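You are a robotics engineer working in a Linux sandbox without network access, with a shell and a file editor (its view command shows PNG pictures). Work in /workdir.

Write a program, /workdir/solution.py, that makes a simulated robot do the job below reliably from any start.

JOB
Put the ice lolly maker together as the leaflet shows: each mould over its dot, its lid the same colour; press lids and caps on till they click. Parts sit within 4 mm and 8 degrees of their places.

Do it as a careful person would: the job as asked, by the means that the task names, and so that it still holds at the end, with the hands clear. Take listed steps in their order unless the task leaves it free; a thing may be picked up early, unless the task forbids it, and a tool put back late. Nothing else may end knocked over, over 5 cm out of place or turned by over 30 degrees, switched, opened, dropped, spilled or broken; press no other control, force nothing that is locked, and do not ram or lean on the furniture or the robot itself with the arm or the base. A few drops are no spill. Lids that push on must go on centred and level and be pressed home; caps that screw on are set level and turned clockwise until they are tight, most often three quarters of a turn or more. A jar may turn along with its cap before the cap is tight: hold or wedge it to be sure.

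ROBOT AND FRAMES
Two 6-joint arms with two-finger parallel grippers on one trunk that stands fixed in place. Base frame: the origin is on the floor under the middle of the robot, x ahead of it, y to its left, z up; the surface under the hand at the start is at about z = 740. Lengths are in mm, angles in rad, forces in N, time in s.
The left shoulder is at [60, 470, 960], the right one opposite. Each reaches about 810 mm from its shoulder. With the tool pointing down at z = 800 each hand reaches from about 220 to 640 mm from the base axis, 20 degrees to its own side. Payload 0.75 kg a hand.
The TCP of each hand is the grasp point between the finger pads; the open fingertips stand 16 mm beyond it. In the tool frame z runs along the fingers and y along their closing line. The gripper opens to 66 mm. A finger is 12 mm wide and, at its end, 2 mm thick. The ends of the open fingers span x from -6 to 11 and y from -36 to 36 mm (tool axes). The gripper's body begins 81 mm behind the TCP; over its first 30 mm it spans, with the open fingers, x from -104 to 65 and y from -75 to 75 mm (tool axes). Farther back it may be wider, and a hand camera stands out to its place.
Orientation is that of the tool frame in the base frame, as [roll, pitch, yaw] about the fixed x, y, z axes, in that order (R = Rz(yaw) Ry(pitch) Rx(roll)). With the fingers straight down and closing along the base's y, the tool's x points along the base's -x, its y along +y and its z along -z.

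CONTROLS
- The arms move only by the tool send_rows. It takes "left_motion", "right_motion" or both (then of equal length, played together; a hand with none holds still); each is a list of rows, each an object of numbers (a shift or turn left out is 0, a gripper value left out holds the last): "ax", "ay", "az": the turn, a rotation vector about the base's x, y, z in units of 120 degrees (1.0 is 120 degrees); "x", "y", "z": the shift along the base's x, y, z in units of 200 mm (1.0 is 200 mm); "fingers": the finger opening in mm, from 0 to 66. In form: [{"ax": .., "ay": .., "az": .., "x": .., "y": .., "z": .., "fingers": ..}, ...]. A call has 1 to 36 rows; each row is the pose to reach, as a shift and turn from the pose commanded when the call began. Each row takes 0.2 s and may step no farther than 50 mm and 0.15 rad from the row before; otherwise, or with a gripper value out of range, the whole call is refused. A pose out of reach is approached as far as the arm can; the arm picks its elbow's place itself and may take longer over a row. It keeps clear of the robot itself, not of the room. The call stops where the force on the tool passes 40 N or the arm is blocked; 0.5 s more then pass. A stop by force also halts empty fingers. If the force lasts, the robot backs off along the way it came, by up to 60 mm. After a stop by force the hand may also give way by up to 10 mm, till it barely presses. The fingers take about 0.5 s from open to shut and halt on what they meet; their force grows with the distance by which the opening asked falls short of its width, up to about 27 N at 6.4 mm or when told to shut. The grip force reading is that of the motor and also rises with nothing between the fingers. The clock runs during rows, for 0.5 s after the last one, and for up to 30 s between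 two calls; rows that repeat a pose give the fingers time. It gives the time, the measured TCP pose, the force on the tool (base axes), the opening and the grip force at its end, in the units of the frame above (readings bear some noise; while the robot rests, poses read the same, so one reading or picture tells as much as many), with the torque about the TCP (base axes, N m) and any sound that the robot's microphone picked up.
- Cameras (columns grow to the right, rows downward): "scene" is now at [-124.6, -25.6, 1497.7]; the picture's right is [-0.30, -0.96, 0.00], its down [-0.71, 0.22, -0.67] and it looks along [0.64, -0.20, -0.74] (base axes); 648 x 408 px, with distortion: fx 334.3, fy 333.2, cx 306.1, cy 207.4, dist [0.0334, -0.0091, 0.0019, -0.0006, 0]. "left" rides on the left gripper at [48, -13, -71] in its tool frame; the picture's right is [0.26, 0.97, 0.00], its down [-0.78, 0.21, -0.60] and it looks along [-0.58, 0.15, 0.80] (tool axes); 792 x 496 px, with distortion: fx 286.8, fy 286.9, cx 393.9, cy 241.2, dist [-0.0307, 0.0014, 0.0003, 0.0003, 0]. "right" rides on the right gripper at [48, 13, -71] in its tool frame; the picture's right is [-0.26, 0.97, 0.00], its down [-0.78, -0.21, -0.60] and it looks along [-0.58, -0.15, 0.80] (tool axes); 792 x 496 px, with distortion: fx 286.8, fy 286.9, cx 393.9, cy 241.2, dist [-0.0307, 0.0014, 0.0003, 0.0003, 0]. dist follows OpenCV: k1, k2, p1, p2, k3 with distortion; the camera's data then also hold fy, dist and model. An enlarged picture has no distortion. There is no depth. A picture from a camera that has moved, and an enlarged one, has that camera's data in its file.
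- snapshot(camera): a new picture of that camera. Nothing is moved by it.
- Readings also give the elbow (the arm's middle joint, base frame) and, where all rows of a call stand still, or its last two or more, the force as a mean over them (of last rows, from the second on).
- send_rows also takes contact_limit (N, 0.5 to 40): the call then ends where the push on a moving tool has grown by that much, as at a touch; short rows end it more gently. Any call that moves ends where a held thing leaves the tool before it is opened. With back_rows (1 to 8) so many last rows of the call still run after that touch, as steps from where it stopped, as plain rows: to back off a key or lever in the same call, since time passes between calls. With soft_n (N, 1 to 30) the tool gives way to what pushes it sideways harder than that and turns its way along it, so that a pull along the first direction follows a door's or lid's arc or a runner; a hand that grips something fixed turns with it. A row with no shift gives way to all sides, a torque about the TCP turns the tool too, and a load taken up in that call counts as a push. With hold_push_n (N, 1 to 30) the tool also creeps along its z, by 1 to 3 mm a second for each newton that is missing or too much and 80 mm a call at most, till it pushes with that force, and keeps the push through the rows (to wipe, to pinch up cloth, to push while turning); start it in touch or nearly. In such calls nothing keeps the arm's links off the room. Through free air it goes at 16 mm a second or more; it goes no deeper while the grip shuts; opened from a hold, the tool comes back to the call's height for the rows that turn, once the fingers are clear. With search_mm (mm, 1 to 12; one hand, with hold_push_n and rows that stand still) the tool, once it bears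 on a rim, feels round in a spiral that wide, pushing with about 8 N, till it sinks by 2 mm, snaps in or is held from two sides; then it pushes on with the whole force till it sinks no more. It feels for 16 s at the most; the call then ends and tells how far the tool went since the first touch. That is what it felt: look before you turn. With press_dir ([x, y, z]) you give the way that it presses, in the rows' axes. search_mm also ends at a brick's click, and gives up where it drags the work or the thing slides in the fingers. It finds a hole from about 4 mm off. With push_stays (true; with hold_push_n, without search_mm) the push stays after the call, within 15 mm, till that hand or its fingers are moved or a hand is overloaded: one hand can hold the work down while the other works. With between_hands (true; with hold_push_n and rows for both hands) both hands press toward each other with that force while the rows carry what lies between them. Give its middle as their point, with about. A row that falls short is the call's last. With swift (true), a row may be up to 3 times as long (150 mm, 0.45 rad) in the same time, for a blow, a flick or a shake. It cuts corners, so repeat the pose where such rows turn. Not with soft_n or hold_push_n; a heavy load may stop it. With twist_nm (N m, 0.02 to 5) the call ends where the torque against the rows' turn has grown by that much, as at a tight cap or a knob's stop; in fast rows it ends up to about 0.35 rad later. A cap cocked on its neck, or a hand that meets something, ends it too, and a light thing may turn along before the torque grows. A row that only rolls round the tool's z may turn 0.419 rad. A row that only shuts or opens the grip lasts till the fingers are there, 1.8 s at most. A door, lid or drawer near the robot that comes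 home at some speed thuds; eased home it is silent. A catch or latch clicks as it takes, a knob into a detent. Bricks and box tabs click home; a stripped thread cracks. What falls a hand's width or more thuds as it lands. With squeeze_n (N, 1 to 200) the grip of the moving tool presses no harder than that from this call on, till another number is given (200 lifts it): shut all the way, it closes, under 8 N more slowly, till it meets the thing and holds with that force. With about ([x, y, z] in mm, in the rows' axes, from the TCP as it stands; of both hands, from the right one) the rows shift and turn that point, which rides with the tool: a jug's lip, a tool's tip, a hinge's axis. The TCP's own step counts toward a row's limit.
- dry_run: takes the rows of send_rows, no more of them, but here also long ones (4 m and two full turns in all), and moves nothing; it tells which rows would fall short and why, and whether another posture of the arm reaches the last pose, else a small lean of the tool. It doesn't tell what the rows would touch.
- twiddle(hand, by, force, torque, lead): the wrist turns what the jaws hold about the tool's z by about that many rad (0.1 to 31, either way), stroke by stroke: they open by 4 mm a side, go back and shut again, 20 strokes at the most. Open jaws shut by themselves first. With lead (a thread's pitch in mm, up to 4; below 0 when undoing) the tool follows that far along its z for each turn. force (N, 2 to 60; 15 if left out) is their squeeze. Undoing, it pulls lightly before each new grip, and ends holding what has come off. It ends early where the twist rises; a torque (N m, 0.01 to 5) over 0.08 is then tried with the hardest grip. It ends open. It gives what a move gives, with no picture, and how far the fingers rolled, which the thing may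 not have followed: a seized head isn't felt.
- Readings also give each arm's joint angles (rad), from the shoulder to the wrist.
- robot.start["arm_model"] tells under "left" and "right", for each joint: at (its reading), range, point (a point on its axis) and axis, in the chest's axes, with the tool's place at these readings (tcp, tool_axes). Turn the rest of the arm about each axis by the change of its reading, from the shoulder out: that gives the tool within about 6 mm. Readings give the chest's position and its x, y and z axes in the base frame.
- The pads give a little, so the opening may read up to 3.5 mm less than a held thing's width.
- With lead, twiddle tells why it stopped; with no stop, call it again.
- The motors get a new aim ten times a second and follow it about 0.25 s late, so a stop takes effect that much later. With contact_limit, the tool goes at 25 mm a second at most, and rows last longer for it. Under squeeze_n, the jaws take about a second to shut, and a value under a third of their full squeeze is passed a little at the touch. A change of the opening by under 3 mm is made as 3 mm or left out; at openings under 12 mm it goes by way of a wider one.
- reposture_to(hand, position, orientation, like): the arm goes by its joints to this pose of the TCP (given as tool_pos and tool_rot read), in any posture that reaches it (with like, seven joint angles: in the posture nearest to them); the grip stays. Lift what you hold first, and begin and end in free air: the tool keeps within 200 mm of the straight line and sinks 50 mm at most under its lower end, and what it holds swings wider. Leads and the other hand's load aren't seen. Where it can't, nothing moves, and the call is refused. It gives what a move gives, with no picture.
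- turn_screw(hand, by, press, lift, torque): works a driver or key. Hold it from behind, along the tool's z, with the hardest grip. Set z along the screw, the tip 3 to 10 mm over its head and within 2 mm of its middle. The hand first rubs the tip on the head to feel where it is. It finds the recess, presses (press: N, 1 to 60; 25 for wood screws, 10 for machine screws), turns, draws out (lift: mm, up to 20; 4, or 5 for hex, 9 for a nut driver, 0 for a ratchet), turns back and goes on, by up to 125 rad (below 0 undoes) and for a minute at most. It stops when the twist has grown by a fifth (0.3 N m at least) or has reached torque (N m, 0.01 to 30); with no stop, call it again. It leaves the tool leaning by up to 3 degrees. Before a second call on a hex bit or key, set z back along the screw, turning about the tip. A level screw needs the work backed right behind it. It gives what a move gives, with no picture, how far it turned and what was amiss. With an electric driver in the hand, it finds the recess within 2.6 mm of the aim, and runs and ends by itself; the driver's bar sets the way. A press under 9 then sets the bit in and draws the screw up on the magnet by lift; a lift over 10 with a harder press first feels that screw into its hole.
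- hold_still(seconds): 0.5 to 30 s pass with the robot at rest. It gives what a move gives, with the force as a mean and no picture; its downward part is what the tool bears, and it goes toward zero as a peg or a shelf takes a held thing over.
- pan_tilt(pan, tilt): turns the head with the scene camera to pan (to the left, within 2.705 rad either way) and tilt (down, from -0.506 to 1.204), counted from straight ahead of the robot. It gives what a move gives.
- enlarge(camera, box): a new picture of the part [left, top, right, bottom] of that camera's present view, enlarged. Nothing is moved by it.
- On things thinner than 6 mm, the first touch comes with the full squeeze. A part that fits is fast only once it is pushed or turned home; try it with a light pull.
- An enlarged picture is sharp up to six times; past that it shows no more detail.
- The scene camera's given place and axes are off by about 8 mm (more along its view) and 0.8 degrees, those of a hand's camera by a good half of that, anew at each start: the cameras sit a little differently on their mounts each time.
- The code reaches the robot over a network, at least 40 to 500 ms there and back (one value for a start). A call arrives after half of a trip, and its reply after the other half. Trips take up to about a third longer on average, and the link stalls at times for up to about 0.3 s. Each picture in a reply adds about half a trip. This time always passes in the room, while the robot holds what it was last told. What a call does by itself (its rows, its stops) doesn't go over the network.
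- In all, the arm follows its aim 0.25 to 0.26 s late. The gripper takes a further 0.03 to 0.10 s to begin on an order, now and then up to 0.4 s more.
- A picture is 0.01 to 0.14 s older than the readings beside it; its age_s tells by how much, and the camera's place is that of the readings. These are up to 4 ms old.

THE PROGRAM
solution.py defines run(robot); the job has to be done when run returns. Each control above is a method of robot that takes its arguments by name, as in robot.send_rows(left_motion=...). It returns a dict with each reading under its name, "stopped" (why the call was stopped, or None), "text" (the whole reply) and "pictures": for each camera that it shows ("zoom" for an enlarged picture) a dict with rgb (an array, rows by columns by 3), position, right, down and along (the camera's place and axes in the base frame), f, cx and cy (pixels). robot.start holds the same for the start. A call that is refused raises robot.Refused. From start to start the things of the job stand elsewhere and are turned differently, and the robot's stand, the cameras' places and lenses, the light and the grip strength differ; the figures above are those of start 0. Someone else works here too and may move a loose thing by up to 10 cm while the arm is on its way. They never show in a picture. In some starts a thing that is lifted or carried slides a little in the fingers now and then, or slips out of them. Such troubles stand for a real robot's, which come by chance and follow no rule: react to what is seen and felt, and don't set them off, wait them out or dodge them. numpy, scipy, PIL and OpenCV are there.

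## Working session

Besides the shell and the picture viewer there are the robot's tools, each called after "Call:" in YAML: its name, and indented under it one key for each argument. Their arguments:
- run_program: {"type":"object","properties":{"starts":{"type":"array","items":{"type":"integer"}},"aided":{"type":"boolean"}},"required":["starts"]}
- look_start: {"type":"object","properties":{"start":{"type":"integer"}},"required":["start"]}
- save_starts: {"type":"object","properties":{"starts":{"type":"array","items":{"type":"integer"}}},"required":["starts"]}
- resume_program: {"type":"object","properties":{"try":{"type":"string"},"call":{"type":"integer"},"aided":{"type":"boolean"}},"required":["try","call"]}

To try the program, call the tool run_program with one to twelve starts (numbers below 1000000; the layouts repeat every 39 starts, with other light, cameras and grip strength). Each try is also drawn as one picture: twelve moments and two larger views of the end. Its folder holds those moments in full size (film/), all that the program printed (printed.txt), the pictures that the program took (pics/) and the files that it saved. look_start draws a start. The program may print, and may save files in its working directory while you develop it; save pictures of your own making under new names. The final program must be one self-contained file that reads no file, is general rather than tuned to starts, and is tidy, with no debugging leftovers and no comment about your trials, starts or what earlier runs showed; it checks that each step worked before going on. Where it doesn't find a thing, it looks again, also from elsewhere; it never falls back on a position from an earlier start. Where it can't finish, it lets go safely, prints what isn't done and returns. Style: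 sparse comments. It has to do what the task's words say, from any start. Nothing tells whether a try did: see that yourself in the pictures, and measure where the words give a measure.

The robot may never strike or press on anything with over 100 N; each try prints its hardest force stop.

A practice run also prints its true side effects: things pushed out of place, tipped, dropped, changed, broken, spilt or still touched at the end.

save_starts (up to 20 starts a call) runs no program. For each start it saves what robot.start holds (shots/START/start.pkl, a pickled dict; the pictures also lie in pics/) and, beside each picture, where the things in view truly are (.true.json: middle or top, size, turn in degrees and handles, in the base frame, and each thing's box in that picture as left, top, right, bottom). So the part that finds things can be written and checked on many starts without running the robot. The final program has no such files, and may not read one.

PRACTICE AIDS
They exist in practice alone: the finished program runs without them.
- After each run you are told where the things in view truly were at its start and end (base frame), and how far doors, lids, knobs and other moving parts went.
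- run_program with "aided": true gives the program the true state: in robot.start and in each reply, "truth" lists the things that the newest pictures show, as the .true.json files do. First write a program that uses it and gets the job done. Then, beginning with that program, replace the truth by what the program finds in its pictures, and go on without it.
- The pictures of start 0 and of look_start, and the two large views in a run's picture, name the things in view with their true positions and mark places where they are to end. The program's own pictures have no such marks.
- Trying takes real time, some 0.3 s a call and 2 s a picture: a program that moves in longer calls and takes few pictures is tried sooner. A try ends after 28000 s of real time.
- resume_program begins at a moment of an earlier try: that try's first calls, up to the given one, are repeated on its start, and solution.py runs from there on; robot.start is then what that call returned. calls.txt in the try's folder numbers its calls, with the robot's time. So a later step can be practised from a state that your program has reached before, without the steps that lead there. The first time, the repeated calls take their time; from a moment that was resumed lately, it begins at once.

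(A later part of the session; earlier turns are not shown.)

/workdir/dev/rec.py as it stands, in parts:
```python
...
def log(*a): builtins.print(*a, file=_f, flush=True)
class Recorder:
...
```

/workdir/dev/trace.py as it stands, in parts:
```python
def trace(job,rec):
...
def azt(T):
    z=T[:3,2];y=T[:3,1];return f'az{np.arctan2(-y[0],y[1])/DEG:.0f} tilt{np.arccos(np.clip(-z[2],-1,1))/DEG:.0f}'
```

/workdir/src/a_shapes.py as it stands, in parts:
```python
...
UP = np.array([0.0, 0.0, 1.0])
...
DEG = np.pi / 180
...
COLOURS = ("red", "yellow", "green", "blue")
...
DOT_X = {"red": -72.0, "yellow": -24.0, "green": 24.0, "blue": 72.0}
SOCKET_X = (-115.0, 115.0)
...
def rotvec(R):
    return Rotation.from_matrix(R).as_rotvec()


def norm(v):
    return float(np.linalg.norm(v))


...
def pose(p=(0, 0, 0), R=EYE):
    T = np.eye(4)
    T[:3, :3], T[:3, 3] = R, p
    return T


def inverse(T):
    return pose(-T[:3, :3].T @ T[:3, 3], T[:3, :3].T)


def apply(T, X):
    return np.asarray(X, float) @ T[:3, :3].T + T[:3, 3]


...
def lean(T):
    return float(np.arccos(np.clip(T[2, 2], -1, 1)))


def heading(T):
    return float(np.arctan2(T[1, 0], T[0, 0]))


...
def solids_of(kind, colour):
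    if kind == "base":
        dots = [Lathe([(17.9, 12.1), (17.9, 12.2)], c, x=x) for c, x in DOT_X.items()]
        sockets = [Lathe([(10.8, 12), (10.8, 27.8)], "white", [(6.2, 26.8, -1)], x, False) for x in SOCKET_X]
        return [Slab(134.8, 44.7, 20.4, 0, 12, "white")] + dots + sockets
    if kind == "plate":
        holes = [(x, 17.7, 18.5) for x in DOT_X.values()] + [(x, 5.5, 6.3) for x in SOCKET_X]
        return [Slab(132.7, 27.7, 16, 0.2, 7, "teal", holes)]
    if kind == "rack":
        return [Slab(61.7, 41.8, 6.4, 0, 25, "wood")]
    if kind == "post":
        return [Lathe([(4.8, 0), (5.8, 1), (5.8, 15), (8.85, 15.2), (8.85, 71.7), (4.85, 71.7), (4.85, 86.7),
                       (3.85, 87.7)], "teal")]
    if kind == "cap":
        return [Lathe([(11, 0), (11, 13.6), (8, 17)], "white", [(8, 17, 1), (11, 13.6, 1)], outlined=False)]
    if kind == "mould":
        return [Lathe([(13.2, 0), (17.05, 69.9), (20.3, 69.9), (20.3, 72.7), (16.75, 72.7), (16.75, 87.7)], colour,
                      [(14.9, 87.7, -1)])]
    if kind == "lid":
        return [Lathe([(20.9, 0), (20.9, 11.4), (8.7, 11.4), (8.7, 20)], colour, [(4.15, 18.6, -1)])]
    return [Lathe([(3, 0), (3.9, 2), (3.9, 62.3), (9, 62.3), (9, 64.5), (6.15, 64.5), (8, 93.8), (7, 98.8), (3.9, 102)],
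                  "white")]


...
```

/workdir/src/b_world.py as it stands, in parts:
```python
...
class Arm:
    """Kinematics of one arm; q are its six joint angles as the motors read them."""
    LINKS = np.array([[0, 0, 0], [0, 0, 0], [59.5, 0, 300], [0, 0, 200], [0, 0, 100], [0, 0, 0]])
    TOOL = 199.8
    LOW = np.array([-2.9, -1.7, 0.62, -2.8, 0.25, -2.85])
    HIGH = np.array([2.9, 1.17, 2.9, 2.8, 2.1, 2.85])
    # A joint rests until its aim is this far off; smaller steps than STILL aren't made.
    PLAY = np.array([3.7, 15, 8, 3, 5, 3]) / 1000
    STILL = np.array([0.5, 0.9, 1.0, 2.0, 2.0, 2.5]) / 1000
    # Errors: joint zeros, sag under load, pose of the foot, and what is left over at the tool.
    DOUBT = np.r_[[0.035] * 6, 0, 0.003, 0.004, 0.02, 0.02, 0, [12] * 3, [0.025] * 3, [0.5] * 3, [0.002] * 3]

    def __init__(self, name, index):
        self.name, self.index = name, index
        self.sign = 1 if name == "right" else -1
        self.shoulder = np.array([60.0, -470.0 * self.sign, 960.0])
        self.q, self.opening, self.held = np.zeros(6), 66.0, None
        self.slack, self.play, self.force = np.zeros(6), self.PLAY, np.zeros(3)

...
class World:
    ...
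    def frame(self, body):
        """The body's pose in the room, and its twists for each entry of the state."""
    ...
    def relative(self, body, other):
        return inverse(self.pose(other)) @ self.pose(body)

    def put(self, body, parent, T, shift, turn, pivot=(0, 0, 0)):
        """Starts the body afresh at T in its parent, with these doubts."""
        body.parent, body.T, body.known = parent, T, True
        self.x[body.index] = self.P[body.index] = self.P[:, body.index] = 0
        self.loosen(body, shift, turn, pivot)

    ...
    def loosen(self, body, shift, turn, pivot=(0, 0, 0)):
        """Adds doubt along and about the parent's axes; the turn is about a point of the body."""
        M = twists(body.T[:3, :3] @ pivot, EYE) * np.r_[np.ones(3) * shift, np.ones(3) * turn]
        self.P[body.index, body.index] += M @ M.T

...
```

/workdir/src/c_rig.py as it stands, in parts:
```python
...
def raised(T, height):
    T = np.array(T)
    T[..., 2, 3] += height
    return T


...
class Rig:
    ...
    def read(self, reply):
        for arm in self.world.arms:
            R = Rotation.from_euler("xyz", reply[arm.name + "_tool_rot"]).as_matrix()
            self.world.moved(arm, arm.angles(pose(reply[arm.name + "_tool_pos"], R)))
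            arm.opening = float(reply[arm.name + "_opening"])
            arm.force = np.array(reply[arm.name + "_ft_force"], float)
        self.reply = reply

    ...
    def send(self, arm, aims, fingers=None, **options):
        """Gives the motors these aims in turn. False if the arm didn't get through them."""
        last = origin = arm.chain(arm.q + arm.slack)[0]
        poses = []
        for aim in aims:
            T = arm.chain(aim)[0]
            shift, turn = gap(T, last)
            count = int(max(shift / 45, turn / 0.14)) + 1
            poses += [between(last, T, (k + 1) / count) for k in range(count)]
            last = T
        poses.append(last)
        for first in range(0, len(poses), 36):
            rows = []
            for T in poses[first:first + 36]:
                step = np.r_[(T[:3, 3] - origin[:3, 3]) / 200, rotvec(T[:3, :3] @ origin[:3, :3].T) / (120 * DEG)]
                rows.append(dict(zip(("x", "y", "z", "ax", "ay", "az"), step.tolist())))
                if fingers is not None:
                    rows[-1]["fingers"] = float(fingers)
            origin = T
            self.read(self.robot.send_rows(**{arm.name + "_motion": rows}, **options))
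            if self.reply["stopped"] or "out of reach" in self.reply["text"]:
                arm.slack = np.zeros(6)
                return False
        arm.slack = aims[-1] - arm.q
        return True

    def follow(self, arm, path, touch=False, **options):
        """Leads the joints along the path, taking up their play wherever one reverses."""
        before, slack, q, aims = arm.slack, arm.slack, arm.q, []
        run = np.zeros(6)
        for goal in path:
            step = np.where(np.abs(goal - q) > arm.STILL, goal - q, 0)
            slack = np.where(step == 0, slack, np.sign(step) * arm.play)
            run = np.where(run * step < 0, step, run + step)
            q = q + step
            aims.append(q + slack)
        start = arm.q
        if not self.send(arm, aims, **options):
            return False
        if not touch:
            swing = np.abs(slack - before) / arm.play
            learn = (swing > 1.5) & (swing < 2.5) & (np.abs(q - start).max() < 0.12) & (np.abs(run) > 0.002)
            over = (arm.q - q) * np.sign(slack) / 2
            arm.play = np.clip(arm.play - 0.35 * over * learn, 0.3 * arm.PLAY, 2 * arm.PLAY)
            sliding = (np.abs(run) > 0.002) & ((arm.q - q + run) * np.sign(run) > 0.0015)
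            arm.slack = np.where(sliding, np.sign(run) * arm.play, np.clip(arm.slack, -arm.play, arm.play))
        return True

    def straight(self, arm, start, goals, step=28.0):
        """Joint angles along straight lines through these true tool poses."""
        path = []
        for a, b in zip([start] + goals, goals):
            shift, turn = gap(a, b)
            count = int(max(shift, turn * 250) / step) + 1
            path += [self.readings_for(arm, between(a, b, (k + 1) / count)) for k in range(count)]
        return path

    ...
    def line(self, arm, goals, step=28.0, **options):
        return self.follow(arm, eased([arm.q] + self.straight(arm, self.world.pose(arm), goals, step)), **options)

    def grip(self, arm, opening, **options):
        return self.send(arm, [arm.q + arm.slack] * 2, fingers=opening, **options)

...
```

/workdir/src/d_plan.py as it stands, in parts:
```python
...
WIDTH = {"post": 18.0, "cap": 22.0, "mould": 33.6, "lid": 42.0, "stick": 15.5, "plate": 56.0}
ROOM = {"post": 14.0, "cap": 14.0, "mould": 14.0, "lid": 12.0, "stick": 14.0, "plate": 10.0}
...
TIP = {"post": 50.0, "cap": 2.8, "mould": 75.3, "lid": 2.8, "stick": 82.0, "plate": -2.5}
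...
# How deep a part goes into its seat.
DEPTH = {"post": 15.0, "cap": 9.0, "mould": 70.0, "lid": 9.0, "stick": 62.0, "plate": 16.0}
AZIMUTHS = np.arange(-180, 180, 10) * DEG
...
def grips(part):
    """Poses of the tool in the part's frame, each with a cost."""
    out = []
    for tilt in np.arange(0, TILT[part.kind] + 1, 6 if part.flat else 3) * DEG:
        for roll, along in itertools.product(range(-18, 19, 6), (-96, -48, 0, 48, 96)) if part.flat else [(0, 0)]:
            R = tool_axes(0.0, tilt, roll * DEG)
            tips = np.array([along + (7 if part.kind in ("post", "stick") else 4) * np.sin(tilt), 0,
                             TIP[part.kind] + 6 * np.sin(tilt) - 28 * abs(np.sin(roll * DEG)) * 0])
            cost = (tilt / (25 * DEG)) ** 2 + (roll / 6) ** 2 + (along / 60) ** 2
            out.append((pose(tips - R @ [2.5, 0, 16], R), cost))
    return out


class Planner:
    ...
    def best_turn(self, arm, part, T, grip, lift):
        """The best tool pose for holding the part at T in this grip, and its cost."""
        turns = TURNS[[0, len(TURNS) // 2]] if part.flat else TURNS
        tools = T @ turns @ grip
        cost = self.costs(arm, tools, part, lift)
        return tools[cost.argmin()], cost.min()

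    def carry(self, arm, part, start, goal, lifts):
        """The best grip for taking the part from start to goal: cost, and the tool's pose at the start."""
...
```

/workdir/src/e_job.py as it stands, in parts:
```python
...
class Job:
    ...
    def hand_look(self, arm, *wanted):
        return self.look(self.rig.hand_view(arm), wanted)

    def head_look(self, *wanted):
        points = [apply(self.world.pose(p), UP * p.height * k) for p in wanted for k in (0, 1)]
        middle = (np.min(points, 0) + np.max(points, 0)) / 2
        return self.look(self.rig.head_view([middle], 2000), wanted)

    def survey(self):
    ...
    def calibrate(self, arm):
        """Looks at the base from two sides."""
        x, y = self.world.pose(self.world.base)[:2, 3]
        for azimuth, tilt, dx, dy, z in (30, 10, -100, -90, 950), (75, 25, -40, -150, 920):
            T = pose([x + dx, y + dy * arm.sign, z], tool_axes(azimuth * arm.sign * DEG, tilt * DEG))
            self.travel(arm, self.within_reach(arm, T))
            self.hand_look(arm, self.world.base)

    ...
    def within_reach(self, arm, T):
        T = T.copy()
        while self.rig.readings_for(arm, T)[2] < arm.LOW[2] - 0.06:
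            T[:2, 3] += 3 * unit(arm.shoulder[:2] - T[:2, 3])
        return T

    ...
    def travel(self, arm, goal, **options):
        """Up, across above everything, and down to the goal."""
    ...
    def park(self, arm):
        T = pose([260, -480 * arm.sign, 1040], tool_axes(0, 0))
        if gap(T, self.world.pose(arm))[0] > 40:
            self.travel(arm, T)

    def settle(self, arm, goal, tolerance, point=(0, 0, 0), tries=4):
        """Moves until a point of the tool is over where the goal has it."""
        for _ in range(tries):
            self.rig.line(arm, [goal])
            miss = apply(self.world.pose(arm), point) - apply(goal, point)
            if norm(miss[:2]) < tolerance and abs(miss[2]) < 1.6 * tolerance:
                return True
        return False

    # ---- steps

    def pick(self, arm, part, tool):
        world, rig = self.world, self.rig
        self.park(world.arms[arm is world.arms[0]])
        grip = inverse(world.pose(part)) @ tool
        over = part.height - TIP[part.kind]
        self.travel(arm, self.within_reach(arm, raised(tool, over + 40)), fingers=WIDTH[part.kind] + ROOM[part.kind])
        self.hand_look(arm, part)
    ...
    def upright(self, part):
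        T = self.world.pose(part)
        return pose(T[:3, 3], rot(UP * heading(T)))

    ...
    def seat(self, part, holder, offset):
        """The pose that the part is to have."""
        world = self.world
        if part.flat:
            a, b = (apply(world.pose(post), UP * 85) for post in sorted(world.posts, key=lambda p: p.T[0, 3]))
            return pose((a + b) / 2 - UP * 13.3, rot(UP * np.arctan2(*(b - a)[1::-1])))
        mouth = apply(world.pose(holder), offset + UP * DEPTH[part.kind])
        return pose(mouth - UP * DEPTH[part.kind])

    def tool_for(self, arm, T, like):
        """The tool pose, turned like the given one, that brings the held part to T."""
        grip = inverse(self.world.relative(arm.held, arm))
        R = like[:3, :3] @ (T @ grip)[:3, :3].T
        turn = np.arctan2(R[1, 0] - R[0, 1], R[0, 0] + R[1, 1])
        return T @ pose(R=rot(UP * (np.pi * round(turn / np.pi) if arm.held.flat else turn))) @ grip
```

```bash
cd /workdir && python3 - <<'E'
import re
p='src/c_rig.py';s=open(p).read()
a=s.index('    def follow(');b=s.index('    def straight(')
s=s[:a]+'''    def follow(self, arm, path, bend=None, **options):
        """Leads the joints along the path, taking up their play wherever one reverses.

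        With a bend the hand may be in touch, and the aims lie that much beyond the path.
        """
        before = slack = np.clip(arm.slack - arm.bend, -arm.play, arm.play)
        arm.bend = np.zeros(6) if bend is None else bend
        start, q, run, aims = arm.q, arm.q, np.zeros(6), []
        for goal in path:
            step = np.where(np.abs(goal - q) > arm.STILL, goal - q, 0)
            slack = np.where(step == 0, slack * arm.EASE, np.sign(step) * arm.play)
            run = np.where(run * step < 0, step, run + step)
            q = q + step
            aims.append(q + slack + arm.bend)
        if not self.send(arm, aims, **options):
            return False
        if bend is None:
            near = np.abs(q - start).max() < 0.12
            swing = np.abs(slack - before) / arm.play
            learn = (swing > 1.5) & near & (np.abs(run) > 0.002)
            over = (arm.q - q) * np.sign(slack) / 2
            arm.play = np.clip(arm.play - 0.25 * over * learn, 0.3 * arm.PLAY, 2 * arm.PLAY)
            slid = (np.abs(run) > 0.002) & ((arm.q - q + run) * np.sign(run) > 0.0015)
            expected = np.where(slid, np.sign(run) * arm.play, np.clip(arm.slack, -arm.play, arm.play))
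            arm.slack = arm.slack + (arm.TRUST if near else 1) * (expected - arm.slack)
        return True

    def creep(self, arm, goal, point, push=None):
        """A short move of a point of the tool. The elbow rests if a slight lean makes up for it."""
        T, J = self.world.frame(arm)
        J, tip = J[:, arm.index][:, :6], apply(T, point)
        A = np.r_[J[:3] + np.cross(J[3:].T, tip).T, 40 * J[3:]]
        miss = np.r_[apply(goal, point) - tip, 40 * rotvec(goal[:3, :3] @ T[:3, :3].T)]
        step = np.linalg.lstsq(A * [1, 1, 0, 1, 1, 1], miss, rcond=None)[0]
        if norm(A @ step - miss) > 40 * 1.1 * DEG:
            step = np.linalg.solve(A, miss)
        return self.follow(arm, [arm.q + step], None if push is None else -push * A[2] / arm.STIFFNESS)

'''+s[b:]
s=s.replace("                arm.slack = np.zeros(6)\n                return False","                arm.slack = arm.bend = np.zeros(6)\n                return False")
open(p,'w').write(s)
p='src/b_world.py';s=open(p).read()
s=s.replace("    # Errors: joint","""    # The share of its slack that a resting joint keeps, and how far one reading is believed.
    EASE = np.array([1, 1, 0.5, 1, 1, 1])
    TRUST = np.array([0.6, 0.8, 0.6, 0.4, 0.4, 0.4])
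    STIFFNESS = np.array([200, 230, 450, 40, 120, 30]) * 1000.0
    # Errors: joint""")
s=s.replace("self.slack, self.play, self.force = np.zeros(6), self.PLAY, np.zeros(3)","self.slack, self.bend, self.play, self.force = np.zeros(6), np.zeros(6), self.PLAY, np.zeros(3)")
open(p,'w').write(s)
p='src/a_shapes.py';s=open(p).read()
s=s.replace("""(5.8, 15), (8.85, 15.2), (8.85, 71.7), (4.85, 71.7), (4.85, 86.7),
                       (3.85, 87.7)]""","""(5.8, 16), (8.85, 16), (8.85, 71.8), (4.85, 71.8), (4.85, 86.8),
                       (3.85, 87.8)]""")
open(p,'w').write(s)
p='src/d_plan.py';s=open(p).read()
s=s.replace('DEPTH = {"post": 15.0','DEPTH = {"post": 16.0').replace(" - 28 * abs(np.sin(roll * DEG)) * 0","")
open(p,'w').write(s)
p='src/e_job.py';s=open(p).read()
a=s.index('    def settle(');b=s.index('    # ---- steps')
s=s[:a]+'''    def settle(self, arm, goal, tolerance, point=(0, 0, 0), tries=4):
        """Moves until a point of the tool is where the goal has it."""
        for left in range(tries, -1, -1):
            miss = apply(self.world.pose(arm), point) - apply(goal, point)
            if norm(miss[:2]) < tolerance and -1.5 * tolerance < miss[2] < 2 * tolerance:
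                return True
            if left and norm(miss) > 14:
                self.rig.line(arm, [goal])
            elif left:
                self.rig.creep(arm, goal, point)
        return False

'''+s[b:]
s=s.replace("return pose((a + b) / 2 - UP * 13.3","return pose((a + b) / 2 - UP * 13.2")
open(p,'w').write(s)
E
cat > dev/e5.py <<'E'
def run(robot):
    robot=Recorder(robot);job=Job(robot);trace(job,robot);w=job.world;rig=job.rig
    try: go(robot,job,w,rig)
    except Exception: log(traceback.format_exc())
def go(robot,job,w,rig):
    job.survey()
    for arm in w.arms: job.calibrate(arm);job.park(arm)
    steps=[(w.posts[k],w.base,np.array([SOCKET_X[k],0,12.])) for k in(0,1)]+[(w.plate,w.base,None)]+[(w.caps[k],w.posts[k],UP*79) for k in (0,1)]
    steps+=[(w.moulds[k],w.plate,np.array([DOT_X[COLOURS[k]],0,-62.9])) for k in(0,1)]+[(w.lids[k],w.moulds[k],UP*78.7) for k in (0,1)]+[(w.sticks[0],w.lids[0],UP*-42.3)]
    for part,holder,off in steps:
        D=DEPTH[part.kind];goal=job.seat(part,holder,off)
        plans=[(*job.planner.carry(a,part,job.upright(part),goal,(35,D+12)),a) for a in w.arms];cost,tool,arm=min(plans,key=lambda p:p[0])
        log(part.name,arm.name,[round(float(p[0]),1) for p in plans],azt(tool),'t',robot.last.get('time_s'))
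        job.pick(arm,part,tool);log('  opening',arm.opening,'grip',rig.reply[arm.name+'_grasp_force'])
        tool,cost=job.planner.best_turn(arm,part,goal,inverse(w.relative(part,arm)),D+12);log('  place',azt(tool),round(cost,1))
        job.travel(arm,job.within_reach(arm,raised(tool,D+22)))
        w.loosen(part,1,.03,apply(inverse(part.T),[2.5,0,12]))
        hs=[holder] if not part.flat else w.posts
        job.hand_look(arm,part,*hs);job.head_look(part,*hs)
        tip=lambda:w.relative(part,arm)[:3,3]
        aim=lambda h:raised(job.tool_for(arm,job.seat(part,holder,off),tool),h)
        rig.line(arm,[aim(D+9)]);job.hand_look(arm,part,*hs);job.head_look(part,*hs)
        job.settle(arm,aim(D+4),.8,tip(),5)
        off_=lambda:apply(w.pose(arm),tip())-job.seat(part,holder,off)[:3,3]
        def state(t): log(f'  [{robot.n}]',t,'tip',off_().round(1),'rot',(rotvec(w.pose(arm)[:3,:3]@aim(0)[:3,:3].T)/DEG).round(1),'F',arm.force,'slack',(arm.slack*1e3).round(),'bend',(arm.bend*1e3).round()[[1,2,4]],arm.opening)
        push=0;top={'cap':32,'lid':32}.get(part.kind,8)
        for _ in range(25):
            h=off_()[2];step=min(5 if h>D-6 or h<10 else 12,max(h+1,1))
            rig.creep(arm,aim(h-step),tip(),push);state(f'p{push:.0f}')
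            if h-off_()[2]<.3*step:
                if push>=top: break
                push+=4
            if 'click' in rig.reply['text']: break
        job.hand_look(arm,part,*hs)
        rig.creep(arm,w.pose(arm),tip(),0);state('relax')
        rig.grip(arm,WIDTH[part.kind]+ROOM[part.kind]);state('open');arm.held=None
        if part.flat: w.put(part,w.base,pose([0,0,84]),[1,1,2],[.02,.01,.01])
        else: w.put(part,holder,pose(off),[.5,.5,2],[.025,.025,0],UP*D/2)
        rig.line(arm,[job.within_reach(arm,raised(w.pose(arm),part.height-TIP[part.kind]+15))])
        w.loosen(w.base,[2,2,0],[0,0,.01]);job.hand_look(arm,part,*hs);T=w.relative(part,part.parent);log('  result',T[:3,3],round(lean(T)/DEG,1),'base',w.pose(w.base)[:3,3],round(heading(w.pose(w.base))/DEG,1))
    job.park(arm);job.head_look(w.base,w.plate)
E
dev/build.sh abcde dev/rec.py dev/trace.py dev/e5.py
```

```text
(no output)
```

Call:
run_program:
  starts: [0]
  aided: true

```text
start 0: the program ran to its end; ended at 637 s after 424 calls; force stops 3, the hardest at 41 N; side effects: none; picture: runs/011_start0/film.png
truly, at the start (base frame, mm): lolly stand base middle [404.0, -16.0, 754.0], turned -83.0 degrees; mould plate middle [536.0, -10.0, 757.0], turned -85.0 degrees; stand post middle [445.0, -245.0, 793.0], turned -97.0 degrees; stand post middle [495.0, -251.0, 793.0], turned -97.0 degrees; red lolly mould middle [439.0, 203.0, 784.0], turned -131.0 degrees; lolly stick middle [439.0, -289.0, 795.0], turned -97.0 degrees; yellow lolly mould middle [298.0, 44.0, 784.0], turned 167.0 degrees; lolly stick middle [434.0, -334.0, 795.0], turned -97.0 degrees; green lolly mould middle [512.0, 207.0, 784.0], turned 94.0 degrees; lolly stick middle [489.0, -296.0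, 795.0], turned -97.0 degrees; blue lolly mould middle [307.0, 220.0, 784.0], turned -66.0 degrees; lolly stick middle [483.0, -340.0, 795.0], turned -97.0 degrees; post cap middle [307.0, -62.0, 748.0], turned -80.0 degrees; post cap middle [258.0, 150.0, 748.0], turned -128.0 degrees; red mould lid middle [278.0, -342.0, 750.0], turned -144.0 degrees; yellow mould lid middle [595.0, -358.0, 750.0], turned 102.0 degrees
truly, at the end (base frame, mm): lolly stand base middle [403.0, -19.0, 754.0], turned -83.0 degrees; mould plate middle [404.0, -18.0, 827.0], turned -83.0 degrees; stand post middle [417.0, -133.0, 796.0], turned -122.0 degrees; stand post middle [390.0, 95.0, 796.0], turned 49.0 degrees; red lolly mould middle [395.0, 53.0, 805.0], turned -152.0 degrees; lolly stick middle [438.0, -290.0, 795.0], turned -97.0 degrees; yellow lolly mould middle [401.0, 5.0, 805.0], turned -180.0 degrees; lolly stick middle [433.0, -335.0, 795.0], turned -97.0 degrees; green lolly mould middle [512.0, 207.0, 784.0], turned 94.0 degrees; lolly stick middle [395.0, 53.0, 849.0], turned -89.0 degrees; blue lolly mould middle [307.0, 220.0, 784.0], turned -66.0 degrees; lolly stick middle [483.0, -340.0, 795.0], turned -97.0 degrees; post cap middle [390.0, 95.0, 840.0], turned -118.0 degrees; post cap middle [417.0, -133.0, 840.0], turned -159.0 degrees; red mould lid middle [395.0, 53.0, 850.0], turned -15.0 degrees; yellow mould lid middle [401.0, 5.0, 850.0], turned -155.0 degrees
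```

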